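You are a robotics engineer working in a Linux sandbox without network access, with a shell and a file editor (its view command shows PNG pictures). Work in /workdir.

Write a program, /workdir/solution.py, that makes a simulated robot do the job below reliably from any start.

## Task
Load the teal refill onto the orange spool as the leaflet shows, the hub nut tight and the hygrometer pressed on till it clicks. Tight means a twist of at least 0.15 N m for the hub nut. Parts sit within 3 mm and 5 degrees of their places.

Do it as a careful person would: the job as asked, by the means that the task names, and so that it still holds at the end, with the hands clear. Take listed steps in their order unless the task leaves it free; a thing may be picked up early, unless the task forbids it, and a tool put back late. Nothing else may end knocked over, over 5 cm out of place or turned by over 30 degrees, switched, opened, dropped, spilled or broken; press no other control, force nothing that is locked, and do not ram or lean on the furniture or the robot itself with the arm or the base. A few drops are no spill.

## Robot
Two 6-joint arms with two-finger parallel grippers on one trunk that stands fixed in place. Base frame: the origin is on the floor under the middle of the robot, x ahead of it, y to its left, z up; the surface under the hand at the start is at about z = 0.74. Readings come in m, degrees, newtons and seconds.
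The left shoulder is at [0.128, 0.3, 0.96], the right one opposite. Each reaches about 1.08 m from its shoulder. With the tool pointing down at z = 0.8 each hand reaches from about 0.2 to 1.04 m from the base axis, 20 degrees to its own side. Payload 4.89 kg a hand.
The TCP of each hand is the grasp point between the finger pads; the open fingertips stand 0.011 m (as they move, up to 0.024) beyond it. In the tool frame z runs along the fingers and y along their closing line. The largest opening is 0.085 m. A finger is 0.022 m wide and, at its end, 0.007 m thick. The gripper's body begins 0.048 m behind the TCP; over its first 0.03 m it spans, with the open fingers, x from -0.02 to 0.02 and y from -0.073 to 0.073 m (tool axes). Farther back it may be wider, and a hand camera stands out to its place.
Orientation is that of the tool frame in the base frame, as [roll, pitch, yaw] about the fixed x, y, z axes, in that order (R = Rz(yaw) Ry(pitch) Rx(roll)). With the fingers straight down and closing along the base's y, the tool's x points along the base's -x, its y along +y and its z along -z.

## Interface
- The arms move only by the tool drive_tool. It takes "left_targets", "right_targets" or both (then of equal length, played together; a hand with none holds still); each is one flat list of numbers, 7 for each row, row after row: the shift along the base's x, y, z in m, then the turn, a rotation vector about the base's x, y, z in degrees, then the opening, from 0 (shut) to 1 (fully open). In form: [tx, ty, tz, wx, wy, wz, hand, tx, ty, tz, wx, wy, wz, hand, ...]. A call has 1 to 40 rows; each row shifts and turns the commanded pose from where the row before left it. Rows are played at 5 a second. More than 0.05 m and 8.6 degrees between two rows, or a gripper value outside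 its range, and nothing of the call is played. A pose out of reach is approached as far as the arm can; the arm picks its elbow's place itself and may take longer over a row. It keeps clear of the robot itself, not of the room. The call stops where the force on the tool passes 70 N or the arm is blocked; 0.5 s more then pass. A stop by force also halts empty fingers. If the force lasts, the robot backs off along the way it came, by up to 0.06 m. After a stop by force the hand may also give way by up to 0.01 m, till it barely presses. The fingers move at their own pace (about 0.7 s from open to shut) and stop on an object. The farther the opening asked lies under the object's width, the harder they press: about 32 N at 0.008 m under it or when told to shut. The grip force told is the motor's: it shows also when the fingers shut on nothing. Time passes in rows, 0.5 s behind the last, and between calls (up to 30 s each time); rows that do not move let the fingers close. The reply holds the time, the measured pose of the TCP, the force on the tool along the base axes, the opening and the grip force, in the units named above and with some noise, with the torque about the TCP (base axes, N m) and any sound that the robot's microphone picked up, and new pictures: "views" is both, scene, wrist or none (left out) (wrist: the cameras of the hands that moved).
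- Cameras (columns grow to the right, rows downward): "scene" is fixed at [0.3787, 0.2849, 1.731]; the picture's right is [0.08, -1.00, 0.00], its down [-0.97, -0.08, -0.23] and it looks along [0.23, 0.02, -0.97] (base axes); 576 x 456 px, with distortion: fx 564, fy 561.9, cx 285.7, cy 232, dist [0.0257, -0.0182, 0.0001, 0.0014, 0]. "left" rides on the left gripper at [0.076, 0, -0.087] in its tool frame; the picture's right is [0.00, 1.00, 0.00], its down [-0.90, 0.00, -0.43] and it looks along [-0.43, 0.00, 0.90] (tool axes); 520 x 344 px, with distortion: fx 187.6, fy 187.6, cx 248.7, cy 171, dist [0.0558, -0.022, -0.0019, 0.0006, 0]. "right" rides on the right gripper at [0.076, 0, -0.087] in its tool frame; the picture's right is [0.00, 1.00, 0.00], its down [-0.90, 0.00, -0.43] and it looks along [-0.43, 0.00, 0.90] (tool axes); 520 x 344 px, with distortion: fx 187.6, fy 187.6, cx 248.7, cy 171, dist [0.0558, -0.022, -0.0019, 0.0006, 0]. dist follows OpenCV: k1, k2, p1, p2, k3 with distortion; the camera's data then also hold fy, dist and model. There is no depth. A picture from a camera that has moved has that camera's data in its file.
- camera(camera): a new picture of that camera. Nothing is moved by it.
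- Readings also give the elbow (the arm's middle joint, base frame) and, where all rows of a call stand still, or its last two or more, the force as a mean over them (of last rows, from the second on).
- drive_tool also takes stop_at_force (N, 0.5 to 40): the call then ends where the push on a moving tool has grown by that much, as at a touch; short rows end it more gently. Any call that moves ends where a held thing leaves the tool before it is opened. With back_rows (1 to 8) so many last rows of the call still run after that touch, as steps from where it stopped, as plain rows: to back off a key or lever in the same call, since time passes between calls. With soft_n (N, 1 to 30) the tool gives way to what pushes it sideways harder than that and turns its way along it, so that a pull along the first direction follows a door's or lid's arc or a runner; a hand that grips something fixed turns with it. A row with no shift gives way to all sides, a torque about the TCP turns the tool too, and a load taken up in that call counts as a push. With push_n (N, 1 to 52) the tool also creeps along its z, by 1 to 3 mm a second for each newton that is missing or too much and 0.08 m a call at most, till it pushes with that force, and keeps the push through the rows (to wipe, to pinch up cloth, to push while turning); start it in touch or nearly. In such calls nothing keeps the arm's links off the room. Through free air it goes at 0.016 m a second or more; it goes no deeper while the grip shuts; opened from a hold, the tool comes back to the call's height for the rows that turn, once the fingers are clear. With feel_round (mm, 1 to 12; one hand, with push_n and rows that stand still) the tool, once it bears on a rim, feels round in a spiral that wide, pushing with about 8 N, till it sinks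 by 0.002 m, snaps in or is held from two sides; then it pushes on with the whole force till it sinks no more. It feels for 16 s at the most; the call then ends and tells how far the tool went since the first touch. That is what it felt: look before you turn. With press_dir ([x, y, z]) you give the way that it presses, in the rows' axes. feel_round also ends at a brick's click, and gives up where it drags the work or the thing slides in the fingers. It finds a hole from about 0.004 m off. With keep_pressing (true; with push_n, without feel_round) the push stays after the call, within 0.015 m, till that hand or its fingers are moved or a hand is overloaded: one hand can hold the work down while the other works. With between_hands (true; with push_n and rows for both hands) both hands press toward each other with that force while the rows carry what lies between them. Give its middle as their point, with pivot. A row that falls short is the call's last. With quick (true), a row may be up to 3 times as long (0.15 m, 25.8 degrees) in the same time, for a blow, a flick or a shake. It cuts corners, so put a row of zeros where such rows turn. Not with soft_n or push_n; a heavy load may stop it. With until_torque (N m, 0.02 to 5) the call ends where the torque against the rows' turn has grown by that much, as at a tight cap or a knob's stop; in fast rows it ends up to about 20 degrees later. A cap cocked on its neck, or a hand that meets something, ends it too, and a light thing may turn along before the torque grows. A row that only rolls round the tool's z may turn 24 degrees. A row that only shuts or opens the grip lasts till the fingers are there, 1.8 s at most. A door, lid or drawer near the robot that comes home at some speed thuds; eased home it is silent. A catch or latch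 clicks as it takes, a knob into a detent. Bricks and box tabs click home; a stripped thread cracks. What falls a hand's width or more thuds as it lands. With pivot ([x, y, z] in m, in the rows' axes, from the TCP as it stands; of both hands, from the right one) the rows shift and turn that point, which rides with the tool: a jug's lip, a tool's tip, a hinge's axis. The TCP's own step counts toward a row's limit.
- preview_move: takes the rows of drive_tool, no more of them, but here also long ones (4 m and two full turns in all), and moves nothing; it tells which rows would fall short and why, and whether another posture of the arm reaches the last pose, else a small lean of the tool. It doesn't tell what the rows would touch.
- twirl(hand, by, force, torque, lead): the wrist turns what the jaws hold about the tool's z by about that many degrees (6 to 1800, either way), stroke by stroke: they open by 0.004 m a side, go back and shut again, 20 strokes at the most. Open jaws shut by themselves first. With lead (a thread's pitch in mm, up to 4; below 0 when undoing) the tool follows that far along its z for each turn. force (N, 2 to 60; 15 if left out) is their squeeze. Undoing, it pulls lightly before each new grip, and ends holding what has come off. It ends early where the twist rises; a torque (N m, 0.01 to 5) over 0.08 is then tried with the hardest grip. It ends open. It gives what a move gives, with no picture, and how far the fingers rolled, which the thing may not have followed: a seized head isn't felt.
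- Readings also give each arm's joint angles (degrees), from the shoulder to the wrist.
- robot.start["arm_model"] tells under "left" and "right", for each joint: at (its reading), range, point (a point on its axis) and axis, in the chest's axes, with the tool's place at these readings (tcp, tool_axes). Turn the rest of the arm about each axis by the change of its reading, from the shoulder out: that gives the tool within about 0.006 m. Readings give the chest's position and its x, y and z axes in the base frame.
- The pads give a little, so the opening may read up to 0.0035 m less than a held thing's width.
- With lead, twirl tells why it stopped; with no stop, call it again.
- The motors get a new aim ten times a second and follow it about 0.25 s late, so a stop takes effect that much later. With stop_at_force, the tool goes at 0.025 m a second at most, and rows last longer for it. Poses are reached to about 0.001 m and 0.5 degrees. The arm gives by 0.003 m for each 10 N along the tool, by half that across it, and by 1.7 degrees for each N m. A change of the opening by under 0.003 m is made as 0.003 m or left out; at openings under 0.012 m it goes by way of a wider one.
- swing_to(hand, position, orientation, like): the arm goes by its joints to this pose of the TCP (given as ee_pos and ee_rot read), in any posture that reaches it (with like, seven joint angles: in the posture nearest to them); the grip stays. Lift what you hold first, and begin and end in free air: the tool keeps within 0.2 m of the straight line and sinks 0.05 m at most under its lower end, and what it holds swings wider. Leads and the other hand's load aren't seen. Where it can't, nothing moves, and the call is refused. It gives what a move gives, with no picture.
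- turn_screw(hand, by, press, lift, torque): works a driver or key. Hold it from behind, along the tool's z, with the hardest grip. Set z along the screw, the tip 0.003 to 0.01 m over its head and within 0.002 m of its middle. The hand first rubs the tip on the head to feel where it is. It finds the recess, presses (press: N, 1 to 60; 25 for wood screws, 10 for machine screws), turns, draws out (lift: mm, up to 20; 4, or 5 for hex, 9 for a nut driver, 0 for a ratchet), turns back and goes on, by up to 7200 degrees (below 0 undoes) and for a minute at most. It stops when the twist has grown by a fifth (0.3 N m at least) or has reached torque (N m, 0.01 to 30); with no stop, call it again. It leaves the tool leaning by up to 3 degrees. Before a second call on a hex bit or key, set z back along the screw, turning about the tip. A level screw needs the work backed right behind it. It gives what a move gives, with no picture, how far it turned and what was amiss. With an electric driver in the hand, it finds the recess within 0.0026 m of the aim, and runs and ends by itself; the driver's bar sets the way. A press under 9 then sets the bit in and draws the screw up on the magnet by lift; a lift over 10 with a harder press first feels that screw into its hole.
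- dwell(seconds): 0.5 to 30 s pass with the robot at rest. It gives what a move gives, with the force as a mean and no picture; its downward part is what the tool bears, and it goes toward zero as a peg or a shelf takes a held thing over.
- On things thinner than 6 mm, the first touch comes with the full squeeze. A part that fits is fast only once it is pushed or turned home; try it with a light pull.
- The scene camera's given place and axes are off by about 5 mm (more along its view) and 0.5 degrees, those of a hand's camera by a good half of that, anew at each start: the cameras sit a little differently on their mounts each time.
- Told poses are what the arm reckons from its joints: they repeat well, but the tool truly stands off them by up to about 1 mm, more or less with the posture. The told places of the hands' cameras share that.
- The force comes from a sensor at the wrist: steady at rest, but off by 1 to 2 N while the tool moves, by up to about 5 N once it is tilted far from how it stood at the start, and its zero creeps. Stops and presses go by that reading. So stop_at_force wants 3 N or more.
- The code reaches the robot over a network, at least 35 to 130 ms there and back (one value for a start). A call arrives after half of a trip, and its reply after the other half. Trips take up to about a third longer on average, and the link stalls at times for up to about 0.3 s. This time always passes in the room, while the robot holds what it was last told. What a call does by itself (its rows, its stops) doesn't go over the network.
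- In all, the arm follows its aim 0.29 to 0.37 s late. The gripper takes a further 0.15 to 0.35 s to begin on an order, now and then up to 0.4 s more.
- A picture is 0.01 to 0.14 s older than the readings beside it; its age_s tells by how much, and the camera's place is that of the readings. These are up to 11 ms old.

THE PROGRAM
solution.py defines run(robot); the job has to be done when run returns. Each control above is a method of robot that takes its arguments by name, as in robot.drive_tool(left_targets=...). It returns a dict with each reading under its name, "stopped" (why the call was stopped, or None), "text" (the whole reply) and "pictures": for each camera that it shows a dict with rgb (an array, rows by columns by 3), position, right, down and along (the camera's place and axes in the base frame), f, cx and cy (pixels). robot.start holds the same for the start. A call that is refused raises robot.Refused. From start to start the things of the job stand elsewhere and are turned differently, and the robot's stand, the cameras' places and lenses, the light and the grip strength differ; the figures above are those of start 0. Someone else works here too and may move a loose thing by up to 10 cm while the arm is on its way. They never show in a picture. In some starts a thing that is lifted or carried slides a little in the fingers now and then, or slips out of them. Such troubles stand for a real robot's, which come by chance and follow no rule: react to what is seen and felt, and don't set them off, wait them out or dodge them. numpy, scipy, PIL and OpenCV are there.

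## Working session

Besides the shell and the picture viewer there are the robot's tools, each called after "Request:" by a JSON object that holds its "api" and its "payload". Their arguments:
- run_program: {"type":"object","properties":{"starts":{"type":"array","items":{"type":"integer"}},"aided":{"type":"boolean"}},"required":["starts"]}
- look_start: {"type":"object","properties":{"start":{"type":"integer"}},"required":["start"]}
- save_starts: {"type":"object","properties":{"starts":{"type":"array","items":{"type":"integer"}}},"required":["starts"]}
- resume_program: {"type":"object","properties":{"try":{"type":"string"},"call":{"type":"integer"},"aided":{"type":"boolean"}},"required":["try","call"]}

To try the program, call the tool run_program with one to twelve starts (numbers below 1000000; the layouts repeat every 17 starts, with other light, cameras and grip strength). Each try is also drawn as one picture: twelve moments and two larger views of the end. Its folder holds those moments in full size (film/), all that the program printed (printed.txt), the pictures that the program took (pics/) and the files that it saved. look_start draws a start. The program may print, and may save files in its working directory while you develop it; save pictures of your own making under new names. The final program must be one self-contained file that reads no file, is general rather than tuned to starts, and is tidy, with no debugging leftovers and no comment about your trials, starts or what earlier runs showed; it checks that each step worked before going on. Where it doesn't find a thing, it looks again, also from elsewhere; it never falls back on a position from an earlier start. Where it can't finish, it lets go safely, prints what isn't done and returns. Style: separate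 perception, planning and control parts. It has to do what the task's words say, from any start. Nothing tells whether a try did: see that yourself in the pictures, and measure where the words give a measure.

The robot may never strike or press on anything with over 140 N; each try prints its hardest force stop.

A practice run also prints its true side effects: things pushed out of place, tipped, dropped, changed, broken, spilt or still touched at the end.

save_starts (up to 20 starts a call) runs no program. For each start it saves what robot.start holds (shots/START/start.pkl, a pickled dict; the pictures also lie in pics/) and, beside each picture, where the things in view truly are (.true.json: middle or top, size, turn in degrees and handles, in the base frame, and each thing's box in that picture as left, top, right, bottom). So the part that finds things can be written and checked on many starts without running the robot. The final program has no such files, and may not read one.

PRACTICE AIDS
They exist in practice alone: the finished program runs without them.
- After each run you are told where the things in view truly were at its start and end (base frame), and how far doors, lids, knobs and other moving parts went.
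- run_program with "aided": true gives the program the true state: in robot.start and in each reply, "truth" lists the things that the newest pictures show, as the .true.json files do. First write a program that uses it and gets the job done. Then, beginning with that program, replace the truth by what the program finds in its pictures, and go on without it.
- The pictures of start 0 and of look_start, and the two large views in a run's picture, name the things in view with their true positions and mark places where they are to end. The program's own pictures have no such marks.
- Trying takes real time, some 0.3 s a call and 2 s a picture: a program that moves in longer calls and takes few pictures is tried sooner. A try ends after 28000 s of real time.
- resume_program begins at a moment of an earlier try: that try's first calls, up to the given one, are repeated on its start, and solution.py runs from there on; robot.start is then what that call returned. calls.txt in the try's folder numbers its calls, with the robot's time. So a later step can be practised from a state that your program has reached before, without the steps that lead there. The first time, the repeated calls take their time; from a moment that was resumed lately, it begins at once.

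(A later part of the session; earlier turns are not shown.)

```bash
cd /workdir; ls; wc -l src/*.py; cat build.sh; cat ed.py; ls runs | tail -20
```

```text
base.py
build.sh
dev.py
ed.py
ex.py
last.sh
lib.py
pics
runs
shots
solution.py
src
start0
t1.py
t10.py
t11.py
t12.py
t13.py
t14.py
t15.py
t16.py
t17.py
t2.py
t3.py
t4.py
t5.py
t6.py
t7.py
t8.py
t9.py
v
vis.py
  269 src/a_geometry.py
  140 src/b_view.py
  229 src/c_fit.py
  275 src/d_find.py
  283 src/e_plan.py
   94 src/f_control.py
  423 src/g_job.py
   33 src/z_dev.py
 1746 total
#!/bin/bash
cd /workdir; cat src/*.py > lib.py
if [ "$1" = final ]; then grep -v '#DEV' lib.py > solution.py; elif [ -n "$1" ]; then cat lib.py $1 > solution.py; else cp lib.py solution.py; fi
def sub(f,a,b):
    f='/workdir/src/'+f; s=open(f).read(); assert s.count(a)==1,(f,a,s.count(a)); open(f,'w').write(s.replace(a,b))
011_start19
011_start20
011_start21
011_start22
011_start23
011_start24
011_start25
012_start26
012_start27
012_start28
012_start29
012_start30
012_start31
012_start32
012_start33
013_start35
014_start35
015_start0
015_start14
015_start4
```

```bash
cd /workdir; cat src/a_geometry.py; cat src/e_plan.py
```

```text
"""Load the filament refill onto the two-part spool, as its leaflet shows.

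Order of work: refill onto the lower half, upper half on top, hub nut screwed
tight, desiccant pod into the hub, hygrometer clicked onto the pod.

The file has five parts: geometry and part models, perception, planning,
control, and the job itself. Units are metres, degrees, newtons and seconds.
"""
import copy
import functools
import itertools
from dataclasses import dataclass, field, replace

import cv2
import numpy as np
from scipy import ndimage
from scipy.spatial.transform import Rotation

# =============================================================================
# Geometry and part models
# =============================================================================

X, Y, Z = np.eye(3)
TOOL_DOWN = np.diag([-1.0, 1.0, -1.0])
TABLE_Z = 0.74
BOARD_SIZE = np.array([0.30, 0.41])
BOARD_THICKNESS = 0.009
MAX_OPENING = 0.085
FINGER_WIDTH = 0.022


def unit(v):
    v = np.asarray(v, float)
    return v / np.maximum(np.linalg.norm(v, axis=-1, keepdims=True), 1e-12)


def turn(vector):
    """Rotation matrix of a rotation vector in degrees."""
    return Rotation.from_rotvec(np.asarray(vector, float), degrees=True).as_matrix()


def turn_vector(matrix):
    return Rotation.from_matrix(matrix).as_rotvec(degrees=True)


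def angle_between(a, b):
    return float(np.degrees(np.arctan2(np.linalg.norm(np.cross(a, b)), np.dot(a, b))))


def swing(a, b):
    """Rotation vector of the shortest turn that takes direction a to b."""
    axis = np.cross(a, b)
    if np.linalg.norm(axis) < 1e-9:
        axis = np.cross(a, X if abs(a[0]) < 0.9 else Y)
    return unit(axis) * angle_between(a, b)


def wrap(angle, period=360.0):
    return (angle + period / 2) % period - period / 2


def heading(angle):
    """Level unit vectors at these angles from the x axis."""
    a = np.radians(angle)
    return np.stack([np.cos(a), np.sin(a), np.zeros_like(a)], -1)


@dataclass
class Pose:
    p: np.ndarray
    R: np.ndarray = field(default_factory=lambda: np.eye(3))

    def __matmul__(self, other):
        return Pose(self.p + self.R @ other.p, self.R @ other.R)

    def inverse(self):
        return Pose(-self.R.T @ self.p, self.R.T)

    def apply(self, points):
        return np.asarray(points) @ self.R.T + self.p

    def shifted(self, shift):
        return Pose(self.p + shift, self.R)

    def turned(self, vector, about=None):
        about = self.p if about is None else about
        R = turn(vector)
        return Pose(about + R @ (self.p - about), R @ self.R)

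    @property
    def axis(self):
        return self.R[:, 2]

    @property
    def tilt(self):
        return angle_between(self.axis, Z)

    @property
    def yaw(self):
        x = turn(swing(self.axis, Z)) @ self.R[:, 0]
        return float(np.degrees(np.arctan2(x[1], x[0])))


def upright(position, yaw=0.0):
    return Pose(np.array(position, float), turn(Z * yaw))


AIR, ORANGE, HOLLOW, TEAL, CARD, BLACK, WHITE, LID, SLOTS, DISPLAY, WOOD = range(11)

HOLE_COUNT = 10
HOLE_CIRCLE = 0.0552
HOLE_RADIUS = 0.0093
DISPLAY_BOX = (-0.0125, 0.0125, -0.0071, 0.0071)


@dataclass(frozen=True)
class Tube:
    """A piece of a round part: radii and heights in the part's own frame."""
    inner: float
    outer: float
    low: float
    high: float
    material: int
    holes: bool = False
    top: int = AIR


@dataclass(frozen=True, eq=False)
class Part:
    """A round part; its frame lies in the middle of its foot, z along its axis."""
    name: str
    tubes: tuple
    signs: tuple              # level rings by which it is spotted: material, height, inner and outer radius
    pattern: tuple = ()       # gaps that show its turn: material, radius, height, number around the axis
    seat: float = 0.0         # height of its foot on the finished spool
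    slack: float = 0.0025     # how far above that it may come to rest while it is held
    grip_width: float = 0.0
    grip_heights: tuple = ()  # how low the fingertips go on it, the best first
    grip_radius: float = 0.0  # middle of the wall, where it is too wide to be spanned
    members: tuple = ()

    @property
    def radius(self):
        return max(t.outer for t in self.tubes)

    @property
    def height(self):
        return max(t.high for t in self.tubes)

    def centre(self, pose):
        return pose.apply([0.0, 0.0, self.height / 2])

    def rims(self, pose):
        """Points on the outer edges of all tubes."""
        circle = heading(np.arange(0, 360, 15))
        return pose.apply(np.concatenate([t.outer * circle + Z * z for t in self.tubes for z in (t.low, t.high)]))

    def lowest(self, pose):
        """Height of the part's lowest point."""
        return float(self.rims(pose)[:, 2].min())

    def distance(self, pose, points):
        """How far the nearest of these points is from the part."""
        local = (points - pose.p) @ pose.R
        radius, height = np.hypot(local[:, 0], local[:, 1]), local[:, 2]
        return min(np.hypot(np.maximum(np.maximum(t.inner - radius, radius - t.outer), 0),
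                            np.maximum(np.maximum(t.low - height, height - t.high), 0)).min() for t in self.tubes)


LOWER = Part(
    "lower spool half",
    (Tube(0.0, 0.0699, 0.0, 0.004, ORANGE, holes=True), Tube(0.034, 0.038, 0.004, 0.009, ORANGE),
     Tube(0.0, 0.0165, 0.004, 0.0708, HOLLOW), Tube(0.0165, 0.0198, 0.004, 0.071, ORANGE)),
    signs=((ORANGE, 0.004, 0.0, 0.068),), pattern=(ORANGE, HOLE_CIRCLE, 0.004, HOLE_COUNT),
    grip_width=0.040, grip_heights=(0.040,))
REFILL = Part(
    "filament refill",
    (Tube(0.0424, 0.0617, 0.001, 0.0397, TEAL), Tube(0.0398, 0.0424, 0.0, 0.0397, CARD)),
    signs=((TEAL, 0.039, 0.043, 0.061),), pattern=(TEAL, 0.052, 0.0397, 4),
    seat=0.004, slack=0.0035, grip_width=0.0232, grip_heights=(0.0235, 0.0270, 0.0297), grip_radius=0.0505)
UPPER = Part(
    "upper spool half",
    (Tube(0.034, 0.038, 0.0, 0.006, ORANGE), Tube(0.0205, 0.0700, 0.006, 0.0087, ORANGE, holes=True),
     Tube(0.0205, 0.027, 0.0087, 0.021, ORANGE)),
    signs=((ORANGE, 0.008, 0.022, 0.068),), pattern=(ORANGE, HOLE_CIRCLE, 0.008, HOLE_COUNT),
    seat=0.039, grip_width=0.054, grip_heights=(0.0102,))
NUT = Part(
    "hub nut",
    (Tube(0.0202, 0.0277, 0.001, 0.0108, BLACK), Tube(0.0225, 0.0255, 0.0, 0.012, BLACK)),
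    signs=((BLACK, 0.008, 0.019, 0.028),),
    seat=0.060, slack=0.0108, grip_width=0.0553, grip_heights=(0.002, 0.005))
POD = Part(
    "desiccant pod",
    (Tube(0.0, 0.0140, 0.0, 0.002, WHITE), Tube(0.0, 0.0153, 0.002, 0.011, WHITE),
     Tube(0.0, 0.0153, 0.011, 0.066, SLOTS), Tube(0.0, 0.0153, 0.066, 0.084, WHITE, top=LID)),
    signs=((SLOTS, 0.020, 0.0, 0.012), (SLOTS, 0.045, 0.0, 0.012), (WHITE, 0.083, 0.0, 0.013)),
    seat=0.004, slack=0.014, grip_width=0.0304, grip_heights=(0.063, 0.069))
HYGROMETER = Part(
    "hygrometer",
    (Tube(0.0, 0.0194, 0.0003, 0.0142, BLACK), Tube(0.0, 0.0184, 0.0142, 0.0157, BLACK, top=DISPLAY)),
    signs=((BLACK, 0.014, 0.011, 0.019), (DISPLAY, 0.015, 0.0, 0.008)), pattern=(BLACK, 0.010, 0.0157, 2),
    seat=0.082, slack=0.0032, grip_width=0.0389, grip_heights=(0.0025, 0.006))
PARTS = (LOWER, REFILL, UPPER, NUT, POD, HYGROMETER)


@functools.lru_cache(maxsize=None)
def assembly(members):
    """The spool with these parts on their seats, as one part. Its turn is that of the upper half."""
    if len(members) == 1:
        return members[0]
    tubes = tuple(replace(t, low=t.low + part.seat, high=t.high + part.seat, holes=t.holes and part is UPPER)
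                  for part in members for t in part.tubes)
    top = UPPER if UPPER in members else REFILL
    material, height, _, outer = top.signs[0]
    pattern = (ORANGE, HOLE_CIRCLE, top.seat + height, HOLE_COUNT) if top is UPPER else ()
    return Part("spool", tubes, ((material, top.seat + height, 0.043, outer),), pattern, members=members)


CAMERA_MOUNT = Pose(np.array([0.0764, 0.0, -0.0873]), turn(Y * -25.49) @ turn(Z * 90.0))


def fingertip_reach(width):
    """How far the fingertips stand beyond the TCP at this opening."""
    return float(np.sqrt(0.05715 ** 2 - (width / 2 - 0.005) ** 2) - 0.0322)


@functools.lru_cache(maxsize=None)
def _gripper_blocks(millimetres):
    def block(half_x, outline, spacing):
        corners = np.array(outline + outline[:1])
        rim = np.concatenate([np.linspace(a, b, int(np.linalg.norm(b - a) / spacing) + 1, endpoint=False)
                              for a, b in zip(corners, corners[1:])])
        return np.concatenate([np.c_[np.full(len(rim), x), rim] for x in np.linspace(-half_x, half_x, 5)])

    face, tip = millimetres / 2000, fingertip_reach(millimetres / 1000)
    finger = [(face, tip), (face + 0.007, tip), (face + 0.015, tip - 0.038), (face, tip - 0.038)]
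    knuckle = [(face, tip - 0.036), (face + 0.016, tip - 0.036), (face + 0.031, tip - 0.047),
               (face + 0.031, tip - 0.056), (face, tip - 0.052)]
    linkage = [(face + 0.001, tip - 0.041), (face + 0.031, tip - 0.050), (0.068, -0.088),
               (0.030, -0.100), (0.004, -0.086)]
    body = [(-0.044, -0.066), (0.044, -0.066), (0.044, -0.150), (-0.044, -0.150)]
    left = [block(0.011, finger, 0.004), block(0.014, knuckle, 0.004), block(0.020, linkage, 0.01)]
    return [*left, *(points * [1, -1, 1] for points in left), block(0.038, body, 0.01)]


def gripper_blocks(width):
    """The gripper as convex blocks, each given by points on its surface in the tool frame."""
    return _gripper_blocks(int(round(np.clip(width, 0.0, MAX_OPENING) * 1000)))


def tool_pose(position, yaw=0.0, lean=np.zeros(3)):
    """The tool pointing down, turned about the vertical by yaw, then leant by a rotation vector."""
    return Pose(np.array(position, float), turn(lean) @ turn(Z * yaw) @ TOOL_DOWN)


def tool_angles(tool):
    """Yaw and lean of a tool pose, as tool_pose takes them."""
    return Pose(tool.p, tool.R @ TOOL_DOWN).yaw, swing(Z, -tool.axis)


def tool_path(start, goal, step, turn_step=8.0):
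    """Poses after start up to goal. The yaw never passes 180 degrees, where the wrist's range ends."""
    (yaw0, lean0), (yaw1, lean1) = tool_angles(start), tool_angles(goal)
    angle = abs(yaw1 - yaw0) + np.linalg.norm(lean1 - lean0)
    count = max(1, int(np.ceil(max(np.linalg.norm(goal.p - start.p) / step, angle / turn_step))))
    return [tool_pose(start.p + s * (goal.p - start.p), yaw0 + s * (yaw1 - yaw0), lean0 + s * (lean1 - lean0))
            for s in np.arange(1, count + 1) / count]


# =============================================================================
# Planning
# =============================================================================

CARRY_HEIGHT = 0.852
LEAFLET_SLOPE = 0.46
LEAFLET_TOP = 1.02
MAX_YAW = 142.0
MAX_LEAN = 47.0
CAMERA_BULK = 0.028
APPROACH = 0.045
SNUG_DEPTH = {REFILL: 0.013, POD: 0.014}  # the last stretch to the seat, where the fingers may brush the hub


class Scene:
    """What is known of the work place: the board, the last seen pose of each part, and what is mounted."""

    def __init__(self, board):
        self.board = board
        self.poses = {}
        self.mounted = []

    def bodies(self, without=None):
        left_out = () if without is None else (without, *without.members)
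        return [(part, pose) for part, pose in self.poses.items() if part not in left_out]

    def beyond_board(self, points):
        """How far points lie outside the board's outline; negative over the board."""
        local = (np.asarray(points) - self.board.p) @ self.board.R
        return (np.abs(local[..., :2]) - BOARD_SIZE / 2).max(-1)

    def behind_board(self, points):
        return (points - self.board.p) @ self.board.R[:, 0] - BOARD_SIZE[0] / 2

    def ground(self, points, margin=0.0):
        return np.where(self.beyond_board(points) < margin, self.board.p[2], TABLE_Z)

    @property
    def wall(self):
        """The wall stands just left of the board's leftmost corner."""
        return self.board.p[1] + np.abs(self.board.R[1, :2]) @ BOARD_SIZE / 2

    def intrusion(self, points, radius):
        """How far balls reach out of the free room: leaflets lean behind and right of the board."""
        local = (points - self.board.p) @ self.board.R
        lean = LEAFLET_SLOPE * local[:, 2]
        behind = self.behind_board(points) + radius - 0.015 - lean
        beside = np.minimum(radius - local[:, 1] - BOARD_SIZE[1] / 2 - 0.07, local[:, 0] + radius - lean + 0.05)
        return np.maximum(np.minimum(np.maximum(behind, beside), LEAFLET_TOP + radius - points[:, 2]), 0.0)

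    @property
    def spool(self):
        """All mounted parts as one, and its pose."""
        lead = UPPER if UPPER in self.mounted else LOWER
        return assembly(tuple(self.mounted)), upright(self.poses[LOWER].p, self.poses[lead].yaw)

    def move_spool(self, pose):
        change = pose @ self.spool[1].inverse()
        self.poses.update({part: change @ self.poses[part] for part in self.mounted})

    def seat(self, part, yaw=0.0):
        """Where a part belongs on the spool."""
        x, y, _ = self.poses[POD if part is HYGROMETER else LOWER].p
        return upright([x, y, self.poses[LOWER].p[2] + part.seat], yaw)

    def seats(self, part):
        """The seat in all turns that match the leaflet: straps and holes in line with the lower half's holes."""
        step = {REFILL: 180 / HOLE_COUNT, UPPER: 360 / HOLE_COUNT}.get(part, 15.0)
        return [self.seat(part, self.poses[LOWER].yaw + angle) for angle in np.arange(0, 360, step)]

    def is_seated(self, part, pose, fastened=False):
        """Whether a pose is on the part's seat; a nut that is not fastened may be anywhere on its thread."""
        error = part.centre(pose) - part.centre(self.poses[LOWER].shifted(Z * part.seat))
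        highest = NUT.slack if part is NUT and not fastened else 0.0025
        return (np.hypot(error[0], error[1]) < 0.003 and -0.003 < error[2] < highest
                and np.radians(pose.tilt) * part.radius < 0.0024)

    def free_place(self, part, near, reach):
        """The place on the board within reach of near that leaves the most room around a part."""
        span = np.arange(-reach, reach, 0.005)
        points = np.array([[near[0] + x, near[1] + y, self.board.p[2]] for x in span for y in span])
        away = np.linalg.norm((points - near)[:, :2], axis=1)
        size = max(part.radius, part.height / 2)
        rooms = [np.linalg.norm((points - other.centre(pose))[:, :2], axis=1) - other.radius - size
                 for other, pose in self.bodies(part)]
        rooms += [-self.beyond_board(points) - 0.02, self.wall - points[:, 1] - 0.15, -self.behind_board(points) - 0.08]
        score = np.minimum(rooms, 0.06)
        return points[np.argmax(np.where(away < reach, score.min(0) + 0.2 * score.sum(0) - 0.05 * away, -np.inf))]


class ArmShape:
    """Where the wrist of the left arm stands for a tool pose."""

    def __init__(self, start):
        model = start["arm_model"]["left"]
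        points = np.array(model["point"]) + start["chest position"]
        tcp, across = np.array(model["tcp"]) + start["chest position"], np.array(model["axis"][1])
        tool_axis = np.array(model["tool_axes"])[:, 2]
        self.shoulder = points[0]
        self.tool_length = (tcp - points[5]) @ tool_axis
        self.tool_offset = (points[0] - points[5]) @ across
        self.elbow_offset = (points[4] - points[5]) @ across
        self.wrist_length = np.linalg.norm(tcp - self.tool_length * tool_axis - points[5])
        self.reach = sum(np.linalg.norm(np.cross(points[b] - points[a], across)) for a, b in ((1, 3), (3, 4)))

    def balls(self, tool):
        """Centres and radii of balls around the wrist, or None where the arm cannot take the pose."""
        wrist = tool.p - self.tool_length * tool.axis
        away = wrist - self.shoulder
        span = np.hypot(away[0], away[1])
        if span < self.tool_offset + 0.08:
            return None
        bearing = np.degrees(np.arctan2(away[1], away[0]) + np.arcsin(self.tool_offset / span))
        across = heading(bearing + 90)
        link = unit(np.cross(tool.axis, across))
        joint = wrist - self.wrist_length * link
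        forearm_end = joint + self.elbow_offset * across
        roll = np.degrees(np.arctan2(tool.R[:, 1] @ link, -tool.R[:, 0] @ link))
        if abs(roll) > 166 or np.linalg.norm(forearm_end - self.shoulder) > self.reach - 0.01:
            return None
        centres = [tool.apply(-0.18 * Z), wrist, wrist - 0.025 * tool.axis, joint, forearm_end + 0.03 * across]
        return np.array(centres), np.array([0.045, 0.05, 0.05, 0.055, 0.04])


@dataclass
class Stance:
    """A planned tool pose and opening, with its cost."""
    tool: Pose
    opening: float
    cost: float


def grips(part, leans):
    """Ways to hold a part, as stances in the part's frame. The tool leans about its closing line."""
    reach = fingertip_reach(part.grip_width)
    sides = (1, -1) if part.grip_radius else (0,)
    for (rank, lowest), lean, yaw, side in itertools.product(enumerate(part.grip_heights), leans, range(0, 360, 10), sides):
        R = turn(Z * yaw) @ turn(Y * lean) @ TOOL_DOWN
        cos, sin, _ = heading(abs(lean))
        overlap = 0.004 if abs(lean) < 60 else 0.009
        height = lowest + overlap * cos + FINGER_WIDTH / 2 * sin if abs(lean) < 60 else part.height / 3
        touch = side * part.grip_radius * R[:, 1] + Z * height
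        on_strap = part is REFILL and abs(wrap(yaw, 90)) < 20
        cost = 0.5 * rank + 0.008 * abs(lean) + 0.05 * on_strap
        yield Stance(Pose(touch - (reach - overlap) * R[:, 2], R), part.grip_width, cost)


def cheapest(stances, complete):
    """The best of stances whose cost can only grow by being completed; None if all are barred."""
    best = None
    for stance in sorted(stances, key=lambda stance: stance.cost):
        if stance.cost >= (best.cost if best else np.inf):
            break
        stance = complete(stance)
        if stance.cost < (best.cost if best else np.inf):
            best = stance
    return best


def gap_cost(gap):
    return np.inf if gap < 0.0012 else 30 * max(0.0, 0.008 - gap)


class Planner:
    def __init__(self, scene, arm):
        self.scene, self.arm = scene, arm

    def room_cost(self, tool, width):
        """Cost of a tool pose for nearing the wall, the leaflets and the table; inf where it is barred."""
        balls = self.arm.balls(tool)
        if balls is None or abs(tool_angles(tool)[0]) > MAX_YAW:
            return np.inf
        hand = tool.apply(np.concatenate(gripper_blocks(width)))
        points = np.concatenate([hand, [tool.apply(CAMERA_MOUNT.p)], balls[0]])
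        radii = np.concatenate([np.zeros(len(hand)), [CAMERA_BULK], balls[1]])
        to_wall = self.scene.wall - (points[:, 1] + radii).max()
        to_ground = (points[:, 2] - radii - self.scene.ground(points, 0.003)).min()
        if to_wall < 0 or to_ground < 0.001:
            return np.inf
        intrusion = self.scene.intrusion(points, radii)
        return 20 * max(0.0, 0.012 - to_wall) + 30 * intrusion.max() + 30 * intrusion.mean()

    def part_gap(self, tool, width, without):
        """Smallest distance from the hand to any part but one."""
        hand, camera = tool.apply(np.concatenate(gripper_blocks(width))), tool.apply([CAMERA_MOUNT.p])
        return min((min(part.distance(pose, hand), part.distance(pose, camera) - CAMERA_BULK)
                    for part, pose in self.scene.bodies(without)
                    if np.linalg.norm(pose.p - tool.p) < part.radius + 0.2), default=1.0)

    def grasp(self, part, pose, leans):
        """The best stance from which to close on a part, or None."""
        def complete(stance):
            path = [stance.tool.shifted(-back * stance.tool.axis) for back in (0.0, 0.02, APPROACH)]
            cost = stance.cost + self.room_cost(stance.tool, part.grip_width)
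            if cost == np.inf:
                return replace(stance, cost=cost)
            options = []
            for margin, penalty in ((0.024, 0.0), (0.014, 0.1), (0.007, 0.3)):
                opening = min(part.grip_width + margin, MAX_OPENING)
                gap = min(self.part_gap(tool, opening, part) for tool in path)
                room = max(self.room_cost(tool, opening) for tool in path[::2])
                options.append(Stance(stance.tool, opening, cost + penalty + room + gap_cost(gap)))
                if gap > 0.008 and room < 0.05:
                    break
            return min(options, key=lambda option: option.cost)

        stances = []
        for grip in grips(part, leans):
            tool = pose @ grip.tool
            yaw, lean = tool_angles(tool)
            if np.linalg.norm(lean) < MAX_LEAN:
                stances.append(replace(grip, tool=tool, cost=grip.cost + 0.004 * np.linalg.norm(lean) + 0.001 * abs(yaw)))
        return cheapest(stances, complete)

    def release(self, part, grip, places, yaw):
        """The best stance in which to let go of a held part at one of these poses, the tool's yaw near yaw."""
        def complete(stance):
            tool = stance.tool.shifted(Z * SNUG_DEPTH.get(part, 0.003))
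            for margin in (0.004,) if part.grip_radius else (0.020, 0.012, 0.004):
                opening = min(part.grip_width + margin, MAX_OPENING)
                if min(self.part_gap(tool, width, part) for width in (opening, part.grip_width)) > 0.001:
                    room = max(self.room_cost(tool.shifted(Z * up), opening) for up in (0.0, 0.08))
                    return Stance(stance.tool, opening, stance.cost + room + 2 * (0.02 - margin))
            return replace(stance, cost=np.inf)

        tools = [place @ grip.inverse() for place in places]
        return cheapest([Stance(tool, 0.0, 0.002 * abs(tool_angles(tool)[0] - yaw)) for tool in tools
                         if abs(tool_angles(tool)[0]) <= MAX_YAW and angle_between(tool.axis, -Z) < MAX_LEAN + 10], complete)

    def pod_rest(self, place, grip):
        """How to lay the held pod at a place so that it can then be taken from its cap's side."""
        def cost(pose):
            stance = self.grasp(POD, pose, (-45, 45))
            laying = self.room_cost(pose @ grip.inverse(), POD.grip_width + 0.02)
            return stance.cost + laying if stance else np.inf

        centre = place + Z * POD.radius
        rolled = Pose(np.zeros(3), turn(Z * np.degrees(np.arctan2(grip.R[2, 1], grip.R[2, 0]))).T)
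        return min((lying_pod(centre, bearing) @ rolled for bearing in range(-180, 180, 30)), key=cost)

    def stand_off(self, hover, part):
        """A pose beside hover from which the camera sees the spool past the held part."""
        aside = part.radius + 0.045 if part.radius > 0.04 else 0.05
        across = unit(hover.R[:, 1] * [1, 1, 0])
        tools = [hover.shifted(side * aside * across + Z * 0.03) for side in (1, -1)]
        return min(tools, key=lambda tool: self.room_cost(tool, part.grip_width))

    def turning_range(self, centre, width):
        """The widest range of yaws through which the upright tool can turn freely at a place."""
        yaws = np.arange(-135.0, 135.1, 15.0)
        free = [self.room_cost(tool_pose(centre, yaw), width) < 0.3
                and self.part_gap(tool_pose(centre, yaw), width, NUT) > 0.0012 for yaw in yaws]
        runs = [[yaw for yaw, _ in run] for ok, run in itertools.groupby(zip(yaws, free), lambda pair: pair[1]) if ok]
        widest = max(runs, key=len, default=[0.0])
        return widest[0], widest[-1]

    def viewpoint(self, target, yaw=0.0, distance=0.12):
        """A tool pose that shows target clear of the fingers, drawn back from wall and leaflets."""
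        tool = tool_pose(target + Z * distance + 0.03 * heading(yaw), yaw)
        tool.p[2] = max(tool.p[2], CARRY_HEIGHT + fingertip_reach(0.0))
        home = self.home(tool)
        return next((t for t in [tool, *tool_path(tool, home, 0.01)] if self.room_cost(t, MAX_OPENING) < 0.01), home)

    def home(self, tool):
        """The same orientation at a place where the hand can turn freely."""
        place = self.scene.board.apply([-0.10, -0.09, 0.0])
        return Pose(np.array([place[0], place[1], tool.p[2]]), tool.R)

    def route(self, start, goal, width, load=None):
        """Corners of a way that rises, crosses above all parts and ends over goal."""
        def lowest(tool):
            hand = tool.apply(np.concatenate(gripper_blocks(width)))[:, 2].min()
            camera = tool.apply(CAMERA_MOUNT.p)[2] - CAMERA_BULK
            return min(hand, camera, load.part.lowest(tool @ load.grip) if load else np.inf)

        level = max(CARRY_HEIGHT + t.p[2] - lowest(t) for t in [start, *tool_path(start, goal, 1.0, 15.0)])
        ends = [t.shifted(Z * max(0.0, level - t.p[2])) for t in (start, goal)]
        allowed = max(self.room_cost(t, width) for t in ends) + 0.1
        if all(self.room_cost(t, width) <= allowed for t in tool_path(*ends, 0.04, 20.0)):
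            return ends
        return [ends[0], self.home(ends[0]), self.home(ends[1]), ends[1]]
```

```bash
cd /workdir; cat src/f_control.py; cat src/z_dev.py
```

```text
# =============================================================================
# Control
# =============================================================================

ARM_GIVE = 0.00038  # metres for each newton along the tool
STILL = np.zeros(6)


class Setback(Exception):
    """A step did not go as planned; it may be tried again."""


class Hand:
    """One arm with its gripper, driven by absolute tool poses."""

    def __init__(self, robot, side):
        self.robot, self.side = robot, side
        self.reply = robot.start
        self.opening = min(self.width, MAX_OPENING)
        self.sounds = ""

    def reading(self, name):
        return np.array(self.reply[f"{self.side}_{name}"], float)

    @property
    def pose(self):
        return Pose(self.reading("ee_pos"), Rotation.from_euler("xyz", self.reading("ee_rot"), degrees=True).as_matrix())

    @property
    def width(self):
        return float(self.reading("width"))

    def holds(self, part):
        return self.opening == 0.0 and abs(self.width - part.grip_width) < 0.0045

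    def drive(self, rows, **options):
        """Play rows of shift and turn. Returns whether a stop that the options ask for ended them."""
        rows = [[*map(float, row), self.opening / MAX_OPENING] for row in rows]
        for first in range(0, len(rows), 40):
            targets = [value for row in rows[first:first + 40] for value in row]
            try:
                self.reply = self.robot.drive_tool(**{f"{self.side}_targets": targets}, **options)
            except self.robot.Refused as refusal:
                raise Setback(f"a move was refused: {refusal}") from refusal
            trace(self, options)  #DEV
            self.sounds += " ".join(line for line in self.reply["text"].splitlines() if "heard" in line)
            stop = self.reply["stopped"]
            if stop and (not options or "left the tool" in stop):
                raise Setback(stop)
            if stop:
                return True
        return False

    def _rows(self, goals, step):
        poses = [self.pose]
        for goal in goals:
            poses += tool_path(poses[-1], goal, step)
        return [[*(b.p - a.p), *turn_vector(b.R @ a.R.T)] for a, b in zip(poses, poses[1:])]

    def move(self, *goals, step=0.04):
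        """Go through free air and come to rest."""
        self.drive(self._rows(goals, step) + [STILL] * 2)
        if np.linalg.norm(self.pose.p - goals[-1].p) > 0.01:
            raise Setback("the arm fell short of a pose")

    def feel(self, goal, force, step=0.004):
        """Go slowly toward goal. Returns whether a touch ended the move."""
        return self.drive(self._rows([goal], step), stop_at_force=force)

    def feel_round(self, force):
        """Circle with a light push down until the held part sinks into its place."""
        self.drive([STILL] * 4, push_n=force, feel_round=4, press_dir=[0.0, 0.0, -1.0])

    def screw(self, angle, about, push, torque):
        """Turn about the vertical through a point while pushing down. Returns whether the torque ended it."""
        count = max(8, int(np.ceil(abs(angle) / 7.5)))
        rows = [STILL] * 4 + [[0.0, 0.0, 0.0, 0.0, 0.0, angle / count]] * count
        return self.drive(rows, push_n=push, until_torque=torque, press_dir=[0.0, 0.0, -1.0],
                          pivot=[float(value) for value in about - self.pose.p])

    def ease_off(self, free_force):
        """Take back the push that the arm's give still holds; free_force is the upward force out of touch."""
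        push = self.reading("force")[2] - free_force
        if push > 2.0:
            self.drive([[0.0, 0.0, (push - 1.0) * ARM_GIVE, 0.0, 0.0, 0.0]])

    def set_opening(self, opening):
        self.opening = float(np.clip(opening, 0.0, MAX_OPENING))
        self.drive([STILL] * 2)

    def picture(self):
        return self.robot.camera(camera=self.side)["pictures"][self.side]


import pickle, time  #DEV
STATE = dict(n=0, truth={})  #DEV
def tlog(*a):  #DEV
    with open('trace.txt', 'a') as f: print(*a, file=f)  #DEV
def trace(hand, options):  #DEV
    r = hand.reply; s = hand.side  #DEV
    extra = [l[:220] for l in r['text'].split('\n') if not l.startswith(('clock', 'left_', 'right_', 'chest', 'left joints', 'right joints', 'stops so', 'hardest'))]  #DEV
    extra = ['TOUCH' if 'force on the tool changed by as much' in l else l for l in extra]  #DEV
    yaw, lean = tool_angles(hand.pose)  #DEV
    tlog('   ', r['clock'], s[0], r[s + '_ee_pos'], f'y{yaw:.0f} l{np.linalg.norm(lean):.1f}', 'F', r[s + '_force'], 'T', r[s + '_ft_torque'][2], 'w', r[s + '_width'], r[s + '_grip_force'], {k: v for k, v in options.items() if k not in ('pivot', 'press_dir')} or '', *extra)  #DEV
LAST=[]  #DEV
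def trace_fits(part, fits): LAST[:] = fits  #DEV
def trace_job(job):  #DEV
    STATE['job'] = job; camera = job.robot.camera  #DEV
    def wrapped(**k):  #DEV
        r = camera(**k); STATE['last'] = r  #DEV
        STATE['truth'].update({t['name']: t for t in r.get('truth') or []})  #DEV
        return r  #DEV
    job.hand.picture = lambda: wrapped(camera='left')['pictures']['left']  #DEV
def trace_view(view):  #DEV
    job = STATE['job']; STATE['n'] += 1; sc = job.scene  #DEV
    raw = lambda p: (p.p, p.R)  #DEV
    pickle.dump(dict(picture=STATE['last']['pictures']['left'], truth=STATE['last'].get('truth'), error=job.mount_error, width=job.hand.width, load=job.load and (job.load.part.name, raw(job.load.grip)), board=sc and raw(sc.board), poses=sc and {p.name: raw(q) for p, q in sc.poses.items()}, mounted=sc and [p.name for p in sc.mounted]), open(f"view{STATE['n']:03d}.pkl", 'wb'))  #DEV
def trace_note(tag, part, fit, expected=None):  #DEV
    if fit is None: return tlog(f"[{STATE['n']}]", tag, part.name, 'NONE')  #DEV
    out = f"[{STATE['n']}] {tag} {part.name} q{fit.quality:.2f} n{fit.count} c{np.round(part.centre(fit.pose), 4)} tilt {fit.pose.tilt:.1f} yaw {fit.pose.yaw:.0f}"  #DEV
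    if expected is not None: out += f" vs exp {np.round(1000 * (part.centre(fit.pose) - part.centre(expected)), 1)} {angle_between(fit.pose.axis, expected.axis):.1f}"  #DEV
    if tag == 'held': out += f" firm/slid {LAST[0].quality:.2f}/{LAST[1].quality:.2f}"  #DEV
    t = STATE['truth'].get(part.name)  #DEV
    if t: out += f" | ERR {np.round(1000 * (part.centre(fit.pose) - t['centre']), 1)} true tilt {t['tilt']} yaw {t['yaw']}"  #DEV
    tlog(out)  #DEV
def trace_plan(tag, stance):  #DEV
    tlog(tag, '' if stance is None else f'{np.round(stance.tool.p, 4)} y{tool_angles(stance.tool)[0]:.0f} l{np.linalg.norm(tool_angles(stance.tool)[1]):.0f} o{stance.opening:.3f} c{stance.cost:.2f}')  #DEV
```

```bash
cd /workdir; cat src/g_job.py
```

```text
# =============================================================================
# The job
# =============================================================================

PARKED = (0.42, -0.25, 1.10)
SURVEY_PLACES = ((-0.08, 0.08), (0.08, 0.04), (0.10, -0.16), (-0.10, -0.12))
UPRIGHT_LEANS = range(-45, 46, 5)
LYING_LEANS = (-90, -80, -70, 70, 80, 90)
AFFORDABLE = 1.5
ATTEMPTS = 10
TOUCH = 4.0
SEATING_FORCE = 8.0
RUNNING_PUSH = 8.0
SEAT_TORQUE = 0.12
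PROOF_PUSH = 14.0
PROOF_TURN = 9.0
PROOF_TORQUE = 0.2
THREAD_PITCH = 0.0035
CLICK_FORCE = 24.0


@dataclass
class Load:
    """A held part and its pose in the tool frame."""
    part: Part
    grip: Pose


class Job:
    def __init__(self, robot):
        self.robot = robot
        self.hand = Hand(robot, "left")
        self.scene = self.planner = self.mount_error = self.load = None
        self.fastened = set()

    # ----- the order of work -----

    def work(self):
        self.persist("find the board", self.find_work_place)
        self.persist("set up the lower spool half", self.set_up)
        for part in PARTS[1:]:
            self.persist(f"mount the {part.name}", functools.partial(self.mount, part))

    def persist(self, name, step):
        """Repeat a step until it has seen that its result holds."""
        for _ in range(ATTEMPTS):
            try:
                if step():
                    return
            except Setback as setback:
                print(f"{name}: {setback}")
                self.recover()
        raise Setback(f"could not {name}")

    def recover(self):
        """Rise clear of the work, with the part if it is still held."""
        if self.load:
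            self.scene.poses[self.load.part] = self.hand.pose @ self.load.grip
            if not self.hand.holds(self.load.part):
                self.scene.poses[self.load.part] = on_ground(self.scene, self.load.part, self.scene.poses[self.load.part])
                self.load = None
        if not self.load and self.hand.opening == 0.0:
            self.hand.set_opening(self.hand.width + 0.006)
        self.hand.feel(self.hand.pose.shifted(Z * max(0.002, 0.90 - self.hand.pose.p[2])), 15.0)

    def finish(self):
        """Put down what is still held, take the hand away and tell what is not done."""
        try:
            if self.load:
                self.set_aside()
            if self.planner:
                self.travel(self.planner.home(tool_pose(Z * 1.05)))
        except Setback as setback:
            print(f"could not withdraw: {setback}")
        mounted = self.scene.mounted if self.scene else []
        undone = [part.name for part in PARTS
                  if part not in mounted or (part in (NUT, HYGROMETER) and part not in self.fastened)]
        print("Not done: " + ", ".join(undone) if undone else "The spool is loaded.")

    # ----- moving and looking -----

    def travel(self, goal):
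        corners = self.planner.route(self.hand.pose, goal, max(self.hand.width, self.hand.opening), self.load)
        self.hand.move(*corners, goal, step=0.025 if self.load else 0.04)

    def view(self):
        view = View(self.hand.picture(), self.mount_error, self.hand.width)
        trace_view(view)  #DEV
        return view

    def past_load(self, view):
        return view.behind(self.load.part, view.tool @ self.load.grip) if self.load else view

    def look_at(self, target, yaws=(-25.0, 25.0), distance=0.12):
        if not self.load:
            self.hand.opening = MAX_OPENING
        views = []
        for yaw in sorted(yaws, reverse=tool_angles(self.hand.pose)[0] > 0):
            self.travel(self.planner.viewpoint(target, yaw, distance))
            views.append(self.past_load(self.view()))
        return views

    def survey(self, yaw=0.0):
        return [view for x, y in SURVEY_PLACES for view in self.look_at(self.scene.board.apply([x, y, 0]), [yaw], 0.18)]

    def find_work_place(self):
        Hand(self.robot, "right").move(tool_pose(PARKED))
        board, clearness = find_board([View(self.robot.camera(camera="scene")["pictures"]["scene"]), self.view()])
        if clearness < 0.15:
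            self.hand.move(self.hand.pose.shifted([0.03, -0.04, 0.0]))
            raise Setback("the board is not in sight")
        self.scene = Scene(board)
        self.planner = Planner(self.scene, ArmShape(self.robot.start))
        self.overview = self.survey()
        board, clearness = find_board(self.overview)
        if clearness < 0.3:
            raise Setback("the board is not where it seemed to be")
        self.scene.board = board
        return True

    def note_parts(self, views, parts):
        for part in parts:
            fit = find_part(views, part, self.scene)
            trace_note('note', part, fit)  #DEV
            if recognised(fit):
                self.scene.poses[part] = fit.pose

    def locate(self, part):
        """Find a loose part anew: where it was last seen, then near there, then anywhere."""
        for yaw in (0.0, 0.0, 50.0, -50.0):
            if part not in self.scene.poses:
                self.note_parts(self.survey(yaw), [part])
            if part not in self.scene.poses:
                continue
            guess = self.scene.poses.pop(part)
            views = self.look_at(part.centre(guess), (yaw - 25, yaw + 25))
            fit = examine(views, part, guess, self.scene)
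            trace_note('locate', part, fit)  #DEV
            if recognised(fit) and still_there(views[-1], part, fit.pose, self.scene.bodies()):
                self.scene.poses[part] = fit.pose
                return
            fit = find_part(views[-1:], part, self.scene, near=guess.p)
            trace_note('near', part, fit)  #DEV
            if recognised(fit):
                self.scene.poses[part] = fit.pose
        raise Setback(f"the {part.name} is not in sight")

    def sight_spool(self, views):
        """Check where the spool stands; if these views do not show it, look for it from elsewhere."""
        if follow_spool([self.past_load(view) for view in views], self.scene):
            trace_note('spool', LOWER, Fit(self.scene.poses[LOWER], LAST[0].quality, LAST[0].count))  #DEV
            return
        for yaw in (0.0, 60.0, -60.0):
            for side in (0.12, -0.12):
                target = self.scene.poses[LOWER].p + side * heading(yaw + 90)
                if follow_spool(self.look_at(target, [yaw], 0.24), self.scene):
                    raise Setback("the spool had moved")
        raise Setback("the spool is not in sight")

    def check_grip(self, view):
        part, grip = self.load.part, self.load.grip
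        fit = fit_held(view, part, grip, self.scene.bodies())
        trace_note('held', part, fit, view.tool @ grip)  #DEV
        if fit.quality > 0.6 * RECOGNISED:
            self.load.grip = view.tool.inverse() @ fit.pose

    # ----- handling -----

    def pick(self, part, stance):
        pose = self.scene.poses[part]
        self.hand.opening = stance.opening
        self.travel(stance.tool.shifted(-APPROACH * stance.tool.axis))
        if not still_there(self.view(), part, pose, self.scene.bodies(part)):
            raise Setback(f"the {part.name} has moved")
        self.hand.feel(stance.tool, TOUCH)
        if np.linalg.norm(self.hand.pose.p - stance.tool.p) > 0.004:
            raise Setback(f"the fingers met something on the way to the {part.name}")
        self.hand.set_opening(0.0)
        if not self.hand.holds(part):
            raise Setback(f"the fingers did not close on the {part.name}")
        self.load = Load(part, self.hand.pose.inverse() @ self.scene.poses.pop(part))
        self.hand.move(self.hand.pose.shifted(Z * 0.02), step=0.005)
        if not self.hand.holds(part):
            raise Setback(f"the {part.name} slipped out")

    def plan_grasp(self, part, leans=UPRIGHT_LEANS):
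        stance = self.planner.grasp(part, self.scene.poses[part], leans)
        trace_plan('grasp', stance)  #DEV
        return stance if stance and stance.cost < AFFORDABLE else None

    def plan_release(self, places, yaw):
        stance = self.planner.release(self.load.part, self.load.grip, places, yaw)
        trace_plan('release', stance)  #DEV
        if stance is None:
            raise Setback(f"the {self.load.part.name} cannot be put there as it is held")
        return stance

    def let_go(self, opening, pose):
        part, self.load = self.load.part, None
        self.scene.poses[part] = pose
        self.hand.set_opening(opening)
        self.hand.feel(self.hand.pose.shifted(Z * 0.03), 10.0)

    def set_down(self, places):
        """Put the held part down at one of these poses on the board."""
        stance = self.plan_release(places, tool_angles(self.hand.pose)[0])
        self.travel(stance.tool.shifted(Z * 0.025))
        self.check_grip(self.view())
        stance = self.plan_release(places, tool_angles(self.hand.pose)[0])
        self.hand.move(stance.tool.shifted(Z * 0.015))
        free_force = self.hand.reading("force")[2]
        self.hand.feel(stance.tool.shifted(-Z * 0.012), TOUCH, step=0.002)
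        self.hand.ease_off(free_force)
        self.let_go(stance.opening, on_ground(self.scene, self.load.part, self.hand.pose @ self.load.grip))

    def set_aside(self):
        """Put the held part where there is room around it; a lying pod so that its cap is within reach."""
        part, pose = self.load.part, self.hand.pose @ self.load.grip
        place = self.scene.free_place(part, self.scene.board.p, 0.2)
        if part is POD and angle_between(self.load.grip.axis, -Z) > MAX_LEAN + 10:
            self.set_down([self.planner.pod_rest(place, self.load.grip)])
        else:
            self.set_down([upright(place, pose.yaw + angle) for angle in range(0, 360, 20)])

    # ----- the steps -----

    def set_up(self):
        """Calibrate the camera on the lower half, and see that this stands level and well on the board."""
        if self.load:
            self.set_aside()
        if LOWER not in self.scene.poses:
            self.note_parts(self.overview, (UPPER, LOWER))
        if LOWER not in self.scene.poses:
            self.overview = self.survey(40.0)
            raise Setback("the lower spool half is not in sight")
        guess = self.scene.poses.pop(LOWER)
        views = self.look_at(LOWER.centre(guess), (-100.0, 0.0, 100.0))
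        error, fit = calibrate(views, guess, self.scene)
        trace_note(f'calibrate {np.round(error*[1e3,1e3,1e3,1,1,1],2)}', LOWER, fit)  #DEV
        if fit.quality < 0.45 or not all(still_there(view, LOWER, fit.pose, self.scene.bodies()) for view in views):
            self.overview = self.survey()
            raise Setback("the lower spool half has moved")
        self.mount_error, self.scene.poses[LOWER] = error, fit.pose
        for view in self.overview:
            view.correct(error)
        self.note_parts(self.overview, [part for part in (UPPER, REFILL, NUT, HYGROMETER, POD) if part not in self.scene.poses])
        if fit.pose.tilt < 2.0 and self.scene.beyond_board(fit.pose.p) < -0.015:
            self.scene.mounted = [LOWER]
            return True
        stance = self.plan_grasp(LOWER)
        if stance is None:
            raise Setback("the lower spool half is out of reach")
        self.pick(LOWER, stance)
        self.set_down([upright(self.scene.free_place(LOWER, fit.pose.p, 0.046), fit.pose.yaw)])
        return False

    def mount(self, part):
        """One round of work on a part. Returns whether it was seen to be in place and fastened."""
        if not self.load and self.is_mounted(part):
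            if part in self.fastened or part not in (NUT, HYGROMETER):
                return True
            self.scene.mounted.remove(part)
            self.tighten_nut() if part is NUT else self.press_hygrometer()
            return False
        self.fastened.discard(part)
        if not self.load:
            self.locate(part)
            if self.scene.is_seated(part, self.scene.poses[part]):
                return False
            stance = self.plan_grasp(part)
            if stance is None:
                return self.bring_within_reach(part)
            self.pick(part, stance)
        self.insert(part)
        return False

    def bring_within_reach(self, part):
        """Move a part that cannot be taken as its mounting needs to a free place."""
        stance = self.plan_grasp(part, (*UPRIGHT_LEANS, *LYING_LEANS))
        if stance is None:
            raise Setback(f"the {part.name} is out of reach")
        self.pick(part, stance)
        self.set_aside()
        return False

    def is_mounted(self, part):
        """If a part was last seen at its seat, look whether it sits there."""
        pose = self.scene.poses.get(part)
        if pose is None or np.linalg.norm((pose.p - self.scene.seat(part).p)[:2]) > 0.012:
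            return False
        views = self.look_at(self.scene.seat(part).p + Z * part.height, distance=0.08)
        self.scene.mounted.append(part)
        if follow_spool(views, self.scene):
            fit = fit_seated(views, part, self.scene)
            trace_note('seated', part, fit, self.scene.seat(part))  #DEV
            if recognised(fit):
                self.scene.poses[part] = fit.pose
                if self.scene.is_seated(part, fit.pose, part in self.fastened):
                    return True
        self.scene.mounted.remove(part)
        return False

    def insert(self, part):
        """Bring the held part over the spool, line it up by sight and lower it onto its seat."""
        clearance = Z * (self.scene.spool[0].height + 0.008 - part.seat)
        try:
            stance = self.plan_release(self.scene.seats(part), 135.0 if part is NUT else 0.0)
        except Setback:
            self.set_aside()
            raise
        self.travel(self.planner.stand_off(stance.tool.shifted(clearance), part))
        side_view = self.view()
        self.check_grip(side_view)
        self.sight_spool([side_view])
        hover = self.plan_release(self.scene.seats(part), tool_angles(self.hand.pose)[0]).tool.shifted(clearance)
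        self.hand.move(hover.shifted(Z * max(0.0, self.hand.pose.p[2] - hover.p[2])), hover, step=0.02)
        view = self.view()
        self.check_grip(view)
        self.sight_spool([side_view, view])
        stance = self.plan_release(self.scene.seats(part), tool_angles(self.hand.pose)[0])
        self.hand.move(stance.tool.shifted(clearance), step=0.01)
        free_force = self.hand.reading("force")[2]
        self.lower(part, stance.tool)
        self.hand.ease_off(free_force)
        if part is NUT:
            self.tighten_nut()
            return
        if part is HYGROMETER:
            self.click()
            self.hand.ease_off(free_force)
        self.let_go(stance.opening, self.scene.seat(part, (self.hand.pose @ self.load.grip).yaw))

    def lower(self, part, seated_tool):
        """Go down until the held part bears on its seat; if it catches on a rim, feel round for the way in."""
        def short():
            trace_plan(f'lower {1000*(self.hand.pose.p[2]-seated_tool.p[2]):.1f}', None)  #DEV
            return self.hand.pose.p[2] - seated_tool.p[2] > part.slack

        force = TOUCH if part is REFILL else SEATING_FORCE
        if not self.hand.feel(seated_tool.shifted(-Z * 0.007), force):
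            raise Setback(f"the {part.name} met no seat")
        if short():
            self.hand.feel_round(force)
        if short():
            raise Setback(f"the {part.name} did not go down to its seat")

    def tighten_nut(self):
        """Screw the nut down in strokes. Once it resists, a short firm turn with a fresh grip proves it tight."""
        resisted = False
        for _ in range(10):
            if not self.load:
                self.take_nut()
            yaw, lean = tool_angles(self.hand.pose)
            free_torque = self.hand.reading("ft_torque")[2]
            if resisted:
                stopped, twist = self.turn_nut(-PROOF_TURN, PROOF_PUSH, 2 * PROOF_TORQUE)
                if stopped or twist - free_torque > PROOF_TORQUE:
                    self.fastened.add(NUT)
                    break
                resisted = False
            else:
                room = self.planner.turning_range(self.hand.pose.p, NUT.grip_width)[0] - yaw
                angle = max(room, -360.0 if np.linalg.norm(lean) < 4 else -60.0)
                stopped, twist = self.turn_nut(angle, RUNNING_PUSH, SEAT_TORQUE)
                resisted = stopped
        self.hand.feel(self.hand.pose.shifted(Z * 0.03), 10.0)

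    def take_nut(self):
        """Close the upright hand on the nut where it sits on the hub, turned back as far as it can."""
        place = self.scene.poses[NUT].p + Z * (0.0025 + fingertip_reach(NUT.grip_width))
        self.hand.opening = NUT.grip_width + 0.016
        tool = tool_pose(place, self.planner.turning_range(place, self.hand.opening)[1])
        if np.linalg.norm(self.hand.pose.p - place) < 0.015:
            self.hand.move(tool)
        else:
            self.travel(tool.shifted(Z * 0.025))
            self.hand.feel(tool, TOUCH)
        self.hand.set_opening(0.0)
        if not self.hand.holds(NUT):
            raise Setback("the fingers did not close on the hub nut")
        self.load = Load(NUT, self.hand.pose.inverse() @ self.scene.poses.pop(NUT))

    def turn_nut(self, angle, push, torque):
        """One stroke, ending with open fingers. Returns whether the torque stopped it, and the last twist."""
        start, free_force = self.hand.pose, self.hand.reading("force")[2]
        nut = start @ self.load.grip
        stopped = self.hand.screw(angle, nut.p, push, torque)
        twist = self.hand.reading("ft_torque")[2]
        self.hand.ease_off(free_force)
        turned = tool_angles(self.hand.pose)[0] - tool_angles(start)[0]
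        x, y, by_hand = (self.hand.pose @ self.load.grip).p
        height = max(self.scene.seat(NUT).p[2], by_hand, nut.p[2] + THREAD_PITCH * turned / 360)
        trace_plan(f'stroke {turned:.0f} {stopped} T{twist} z {1000*(by_hand-self.scene.seat(NUT).p[2]):.1f} {1000*(height-self.scene.seat(NUT).p[2]):.1f}', None)  #DEV
        self.load, self.scene.poses[NUT] = None, upright([x, y, height])
        self.hand.set_opening(NUT.grip_width + 0.016)
        return stopped, twist

    def click(self):
        """Push straight down and listen for the catch."""
        self.hand.sounds = ""
        self.hand.feel(self.hand.pose.shifted(-Z * (CLICK_FORCE * ARM_GIVE + 0.003)), CLICK_FORCE - TOUCH, step=0.001)
        if "snap" in self.hand.sounds or "click" in self.hand.sounds:
            self.fastened.add(HYGROMETER)

    def press_hygrometer(self):
        """Press the hygrometer home with the shut fingertips."""
        top = self.scene.poses[HYGROMETER].p + Z * (HYGROMETER.height + fingertip_reach(0.0))
        self.hand.set_opening(0.0)
        self.travel(tool_pose(top + Z * 0.012))
        if not self.hand.feel(tool_pose(top - Z * 0.005), TOUCH, step=0.002):
            raise Setback("the fingertips missed the hygrometer")
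        self.click()
        self.hand.move(tool_pose(top + Z * 0.03), step=0.01)


def run(robot):
    job = Job(robot)
    trace_job(job)  #DEV
    try:
        job.work()
    except Setback as setback:
        print(setback)
    job.finish()
```

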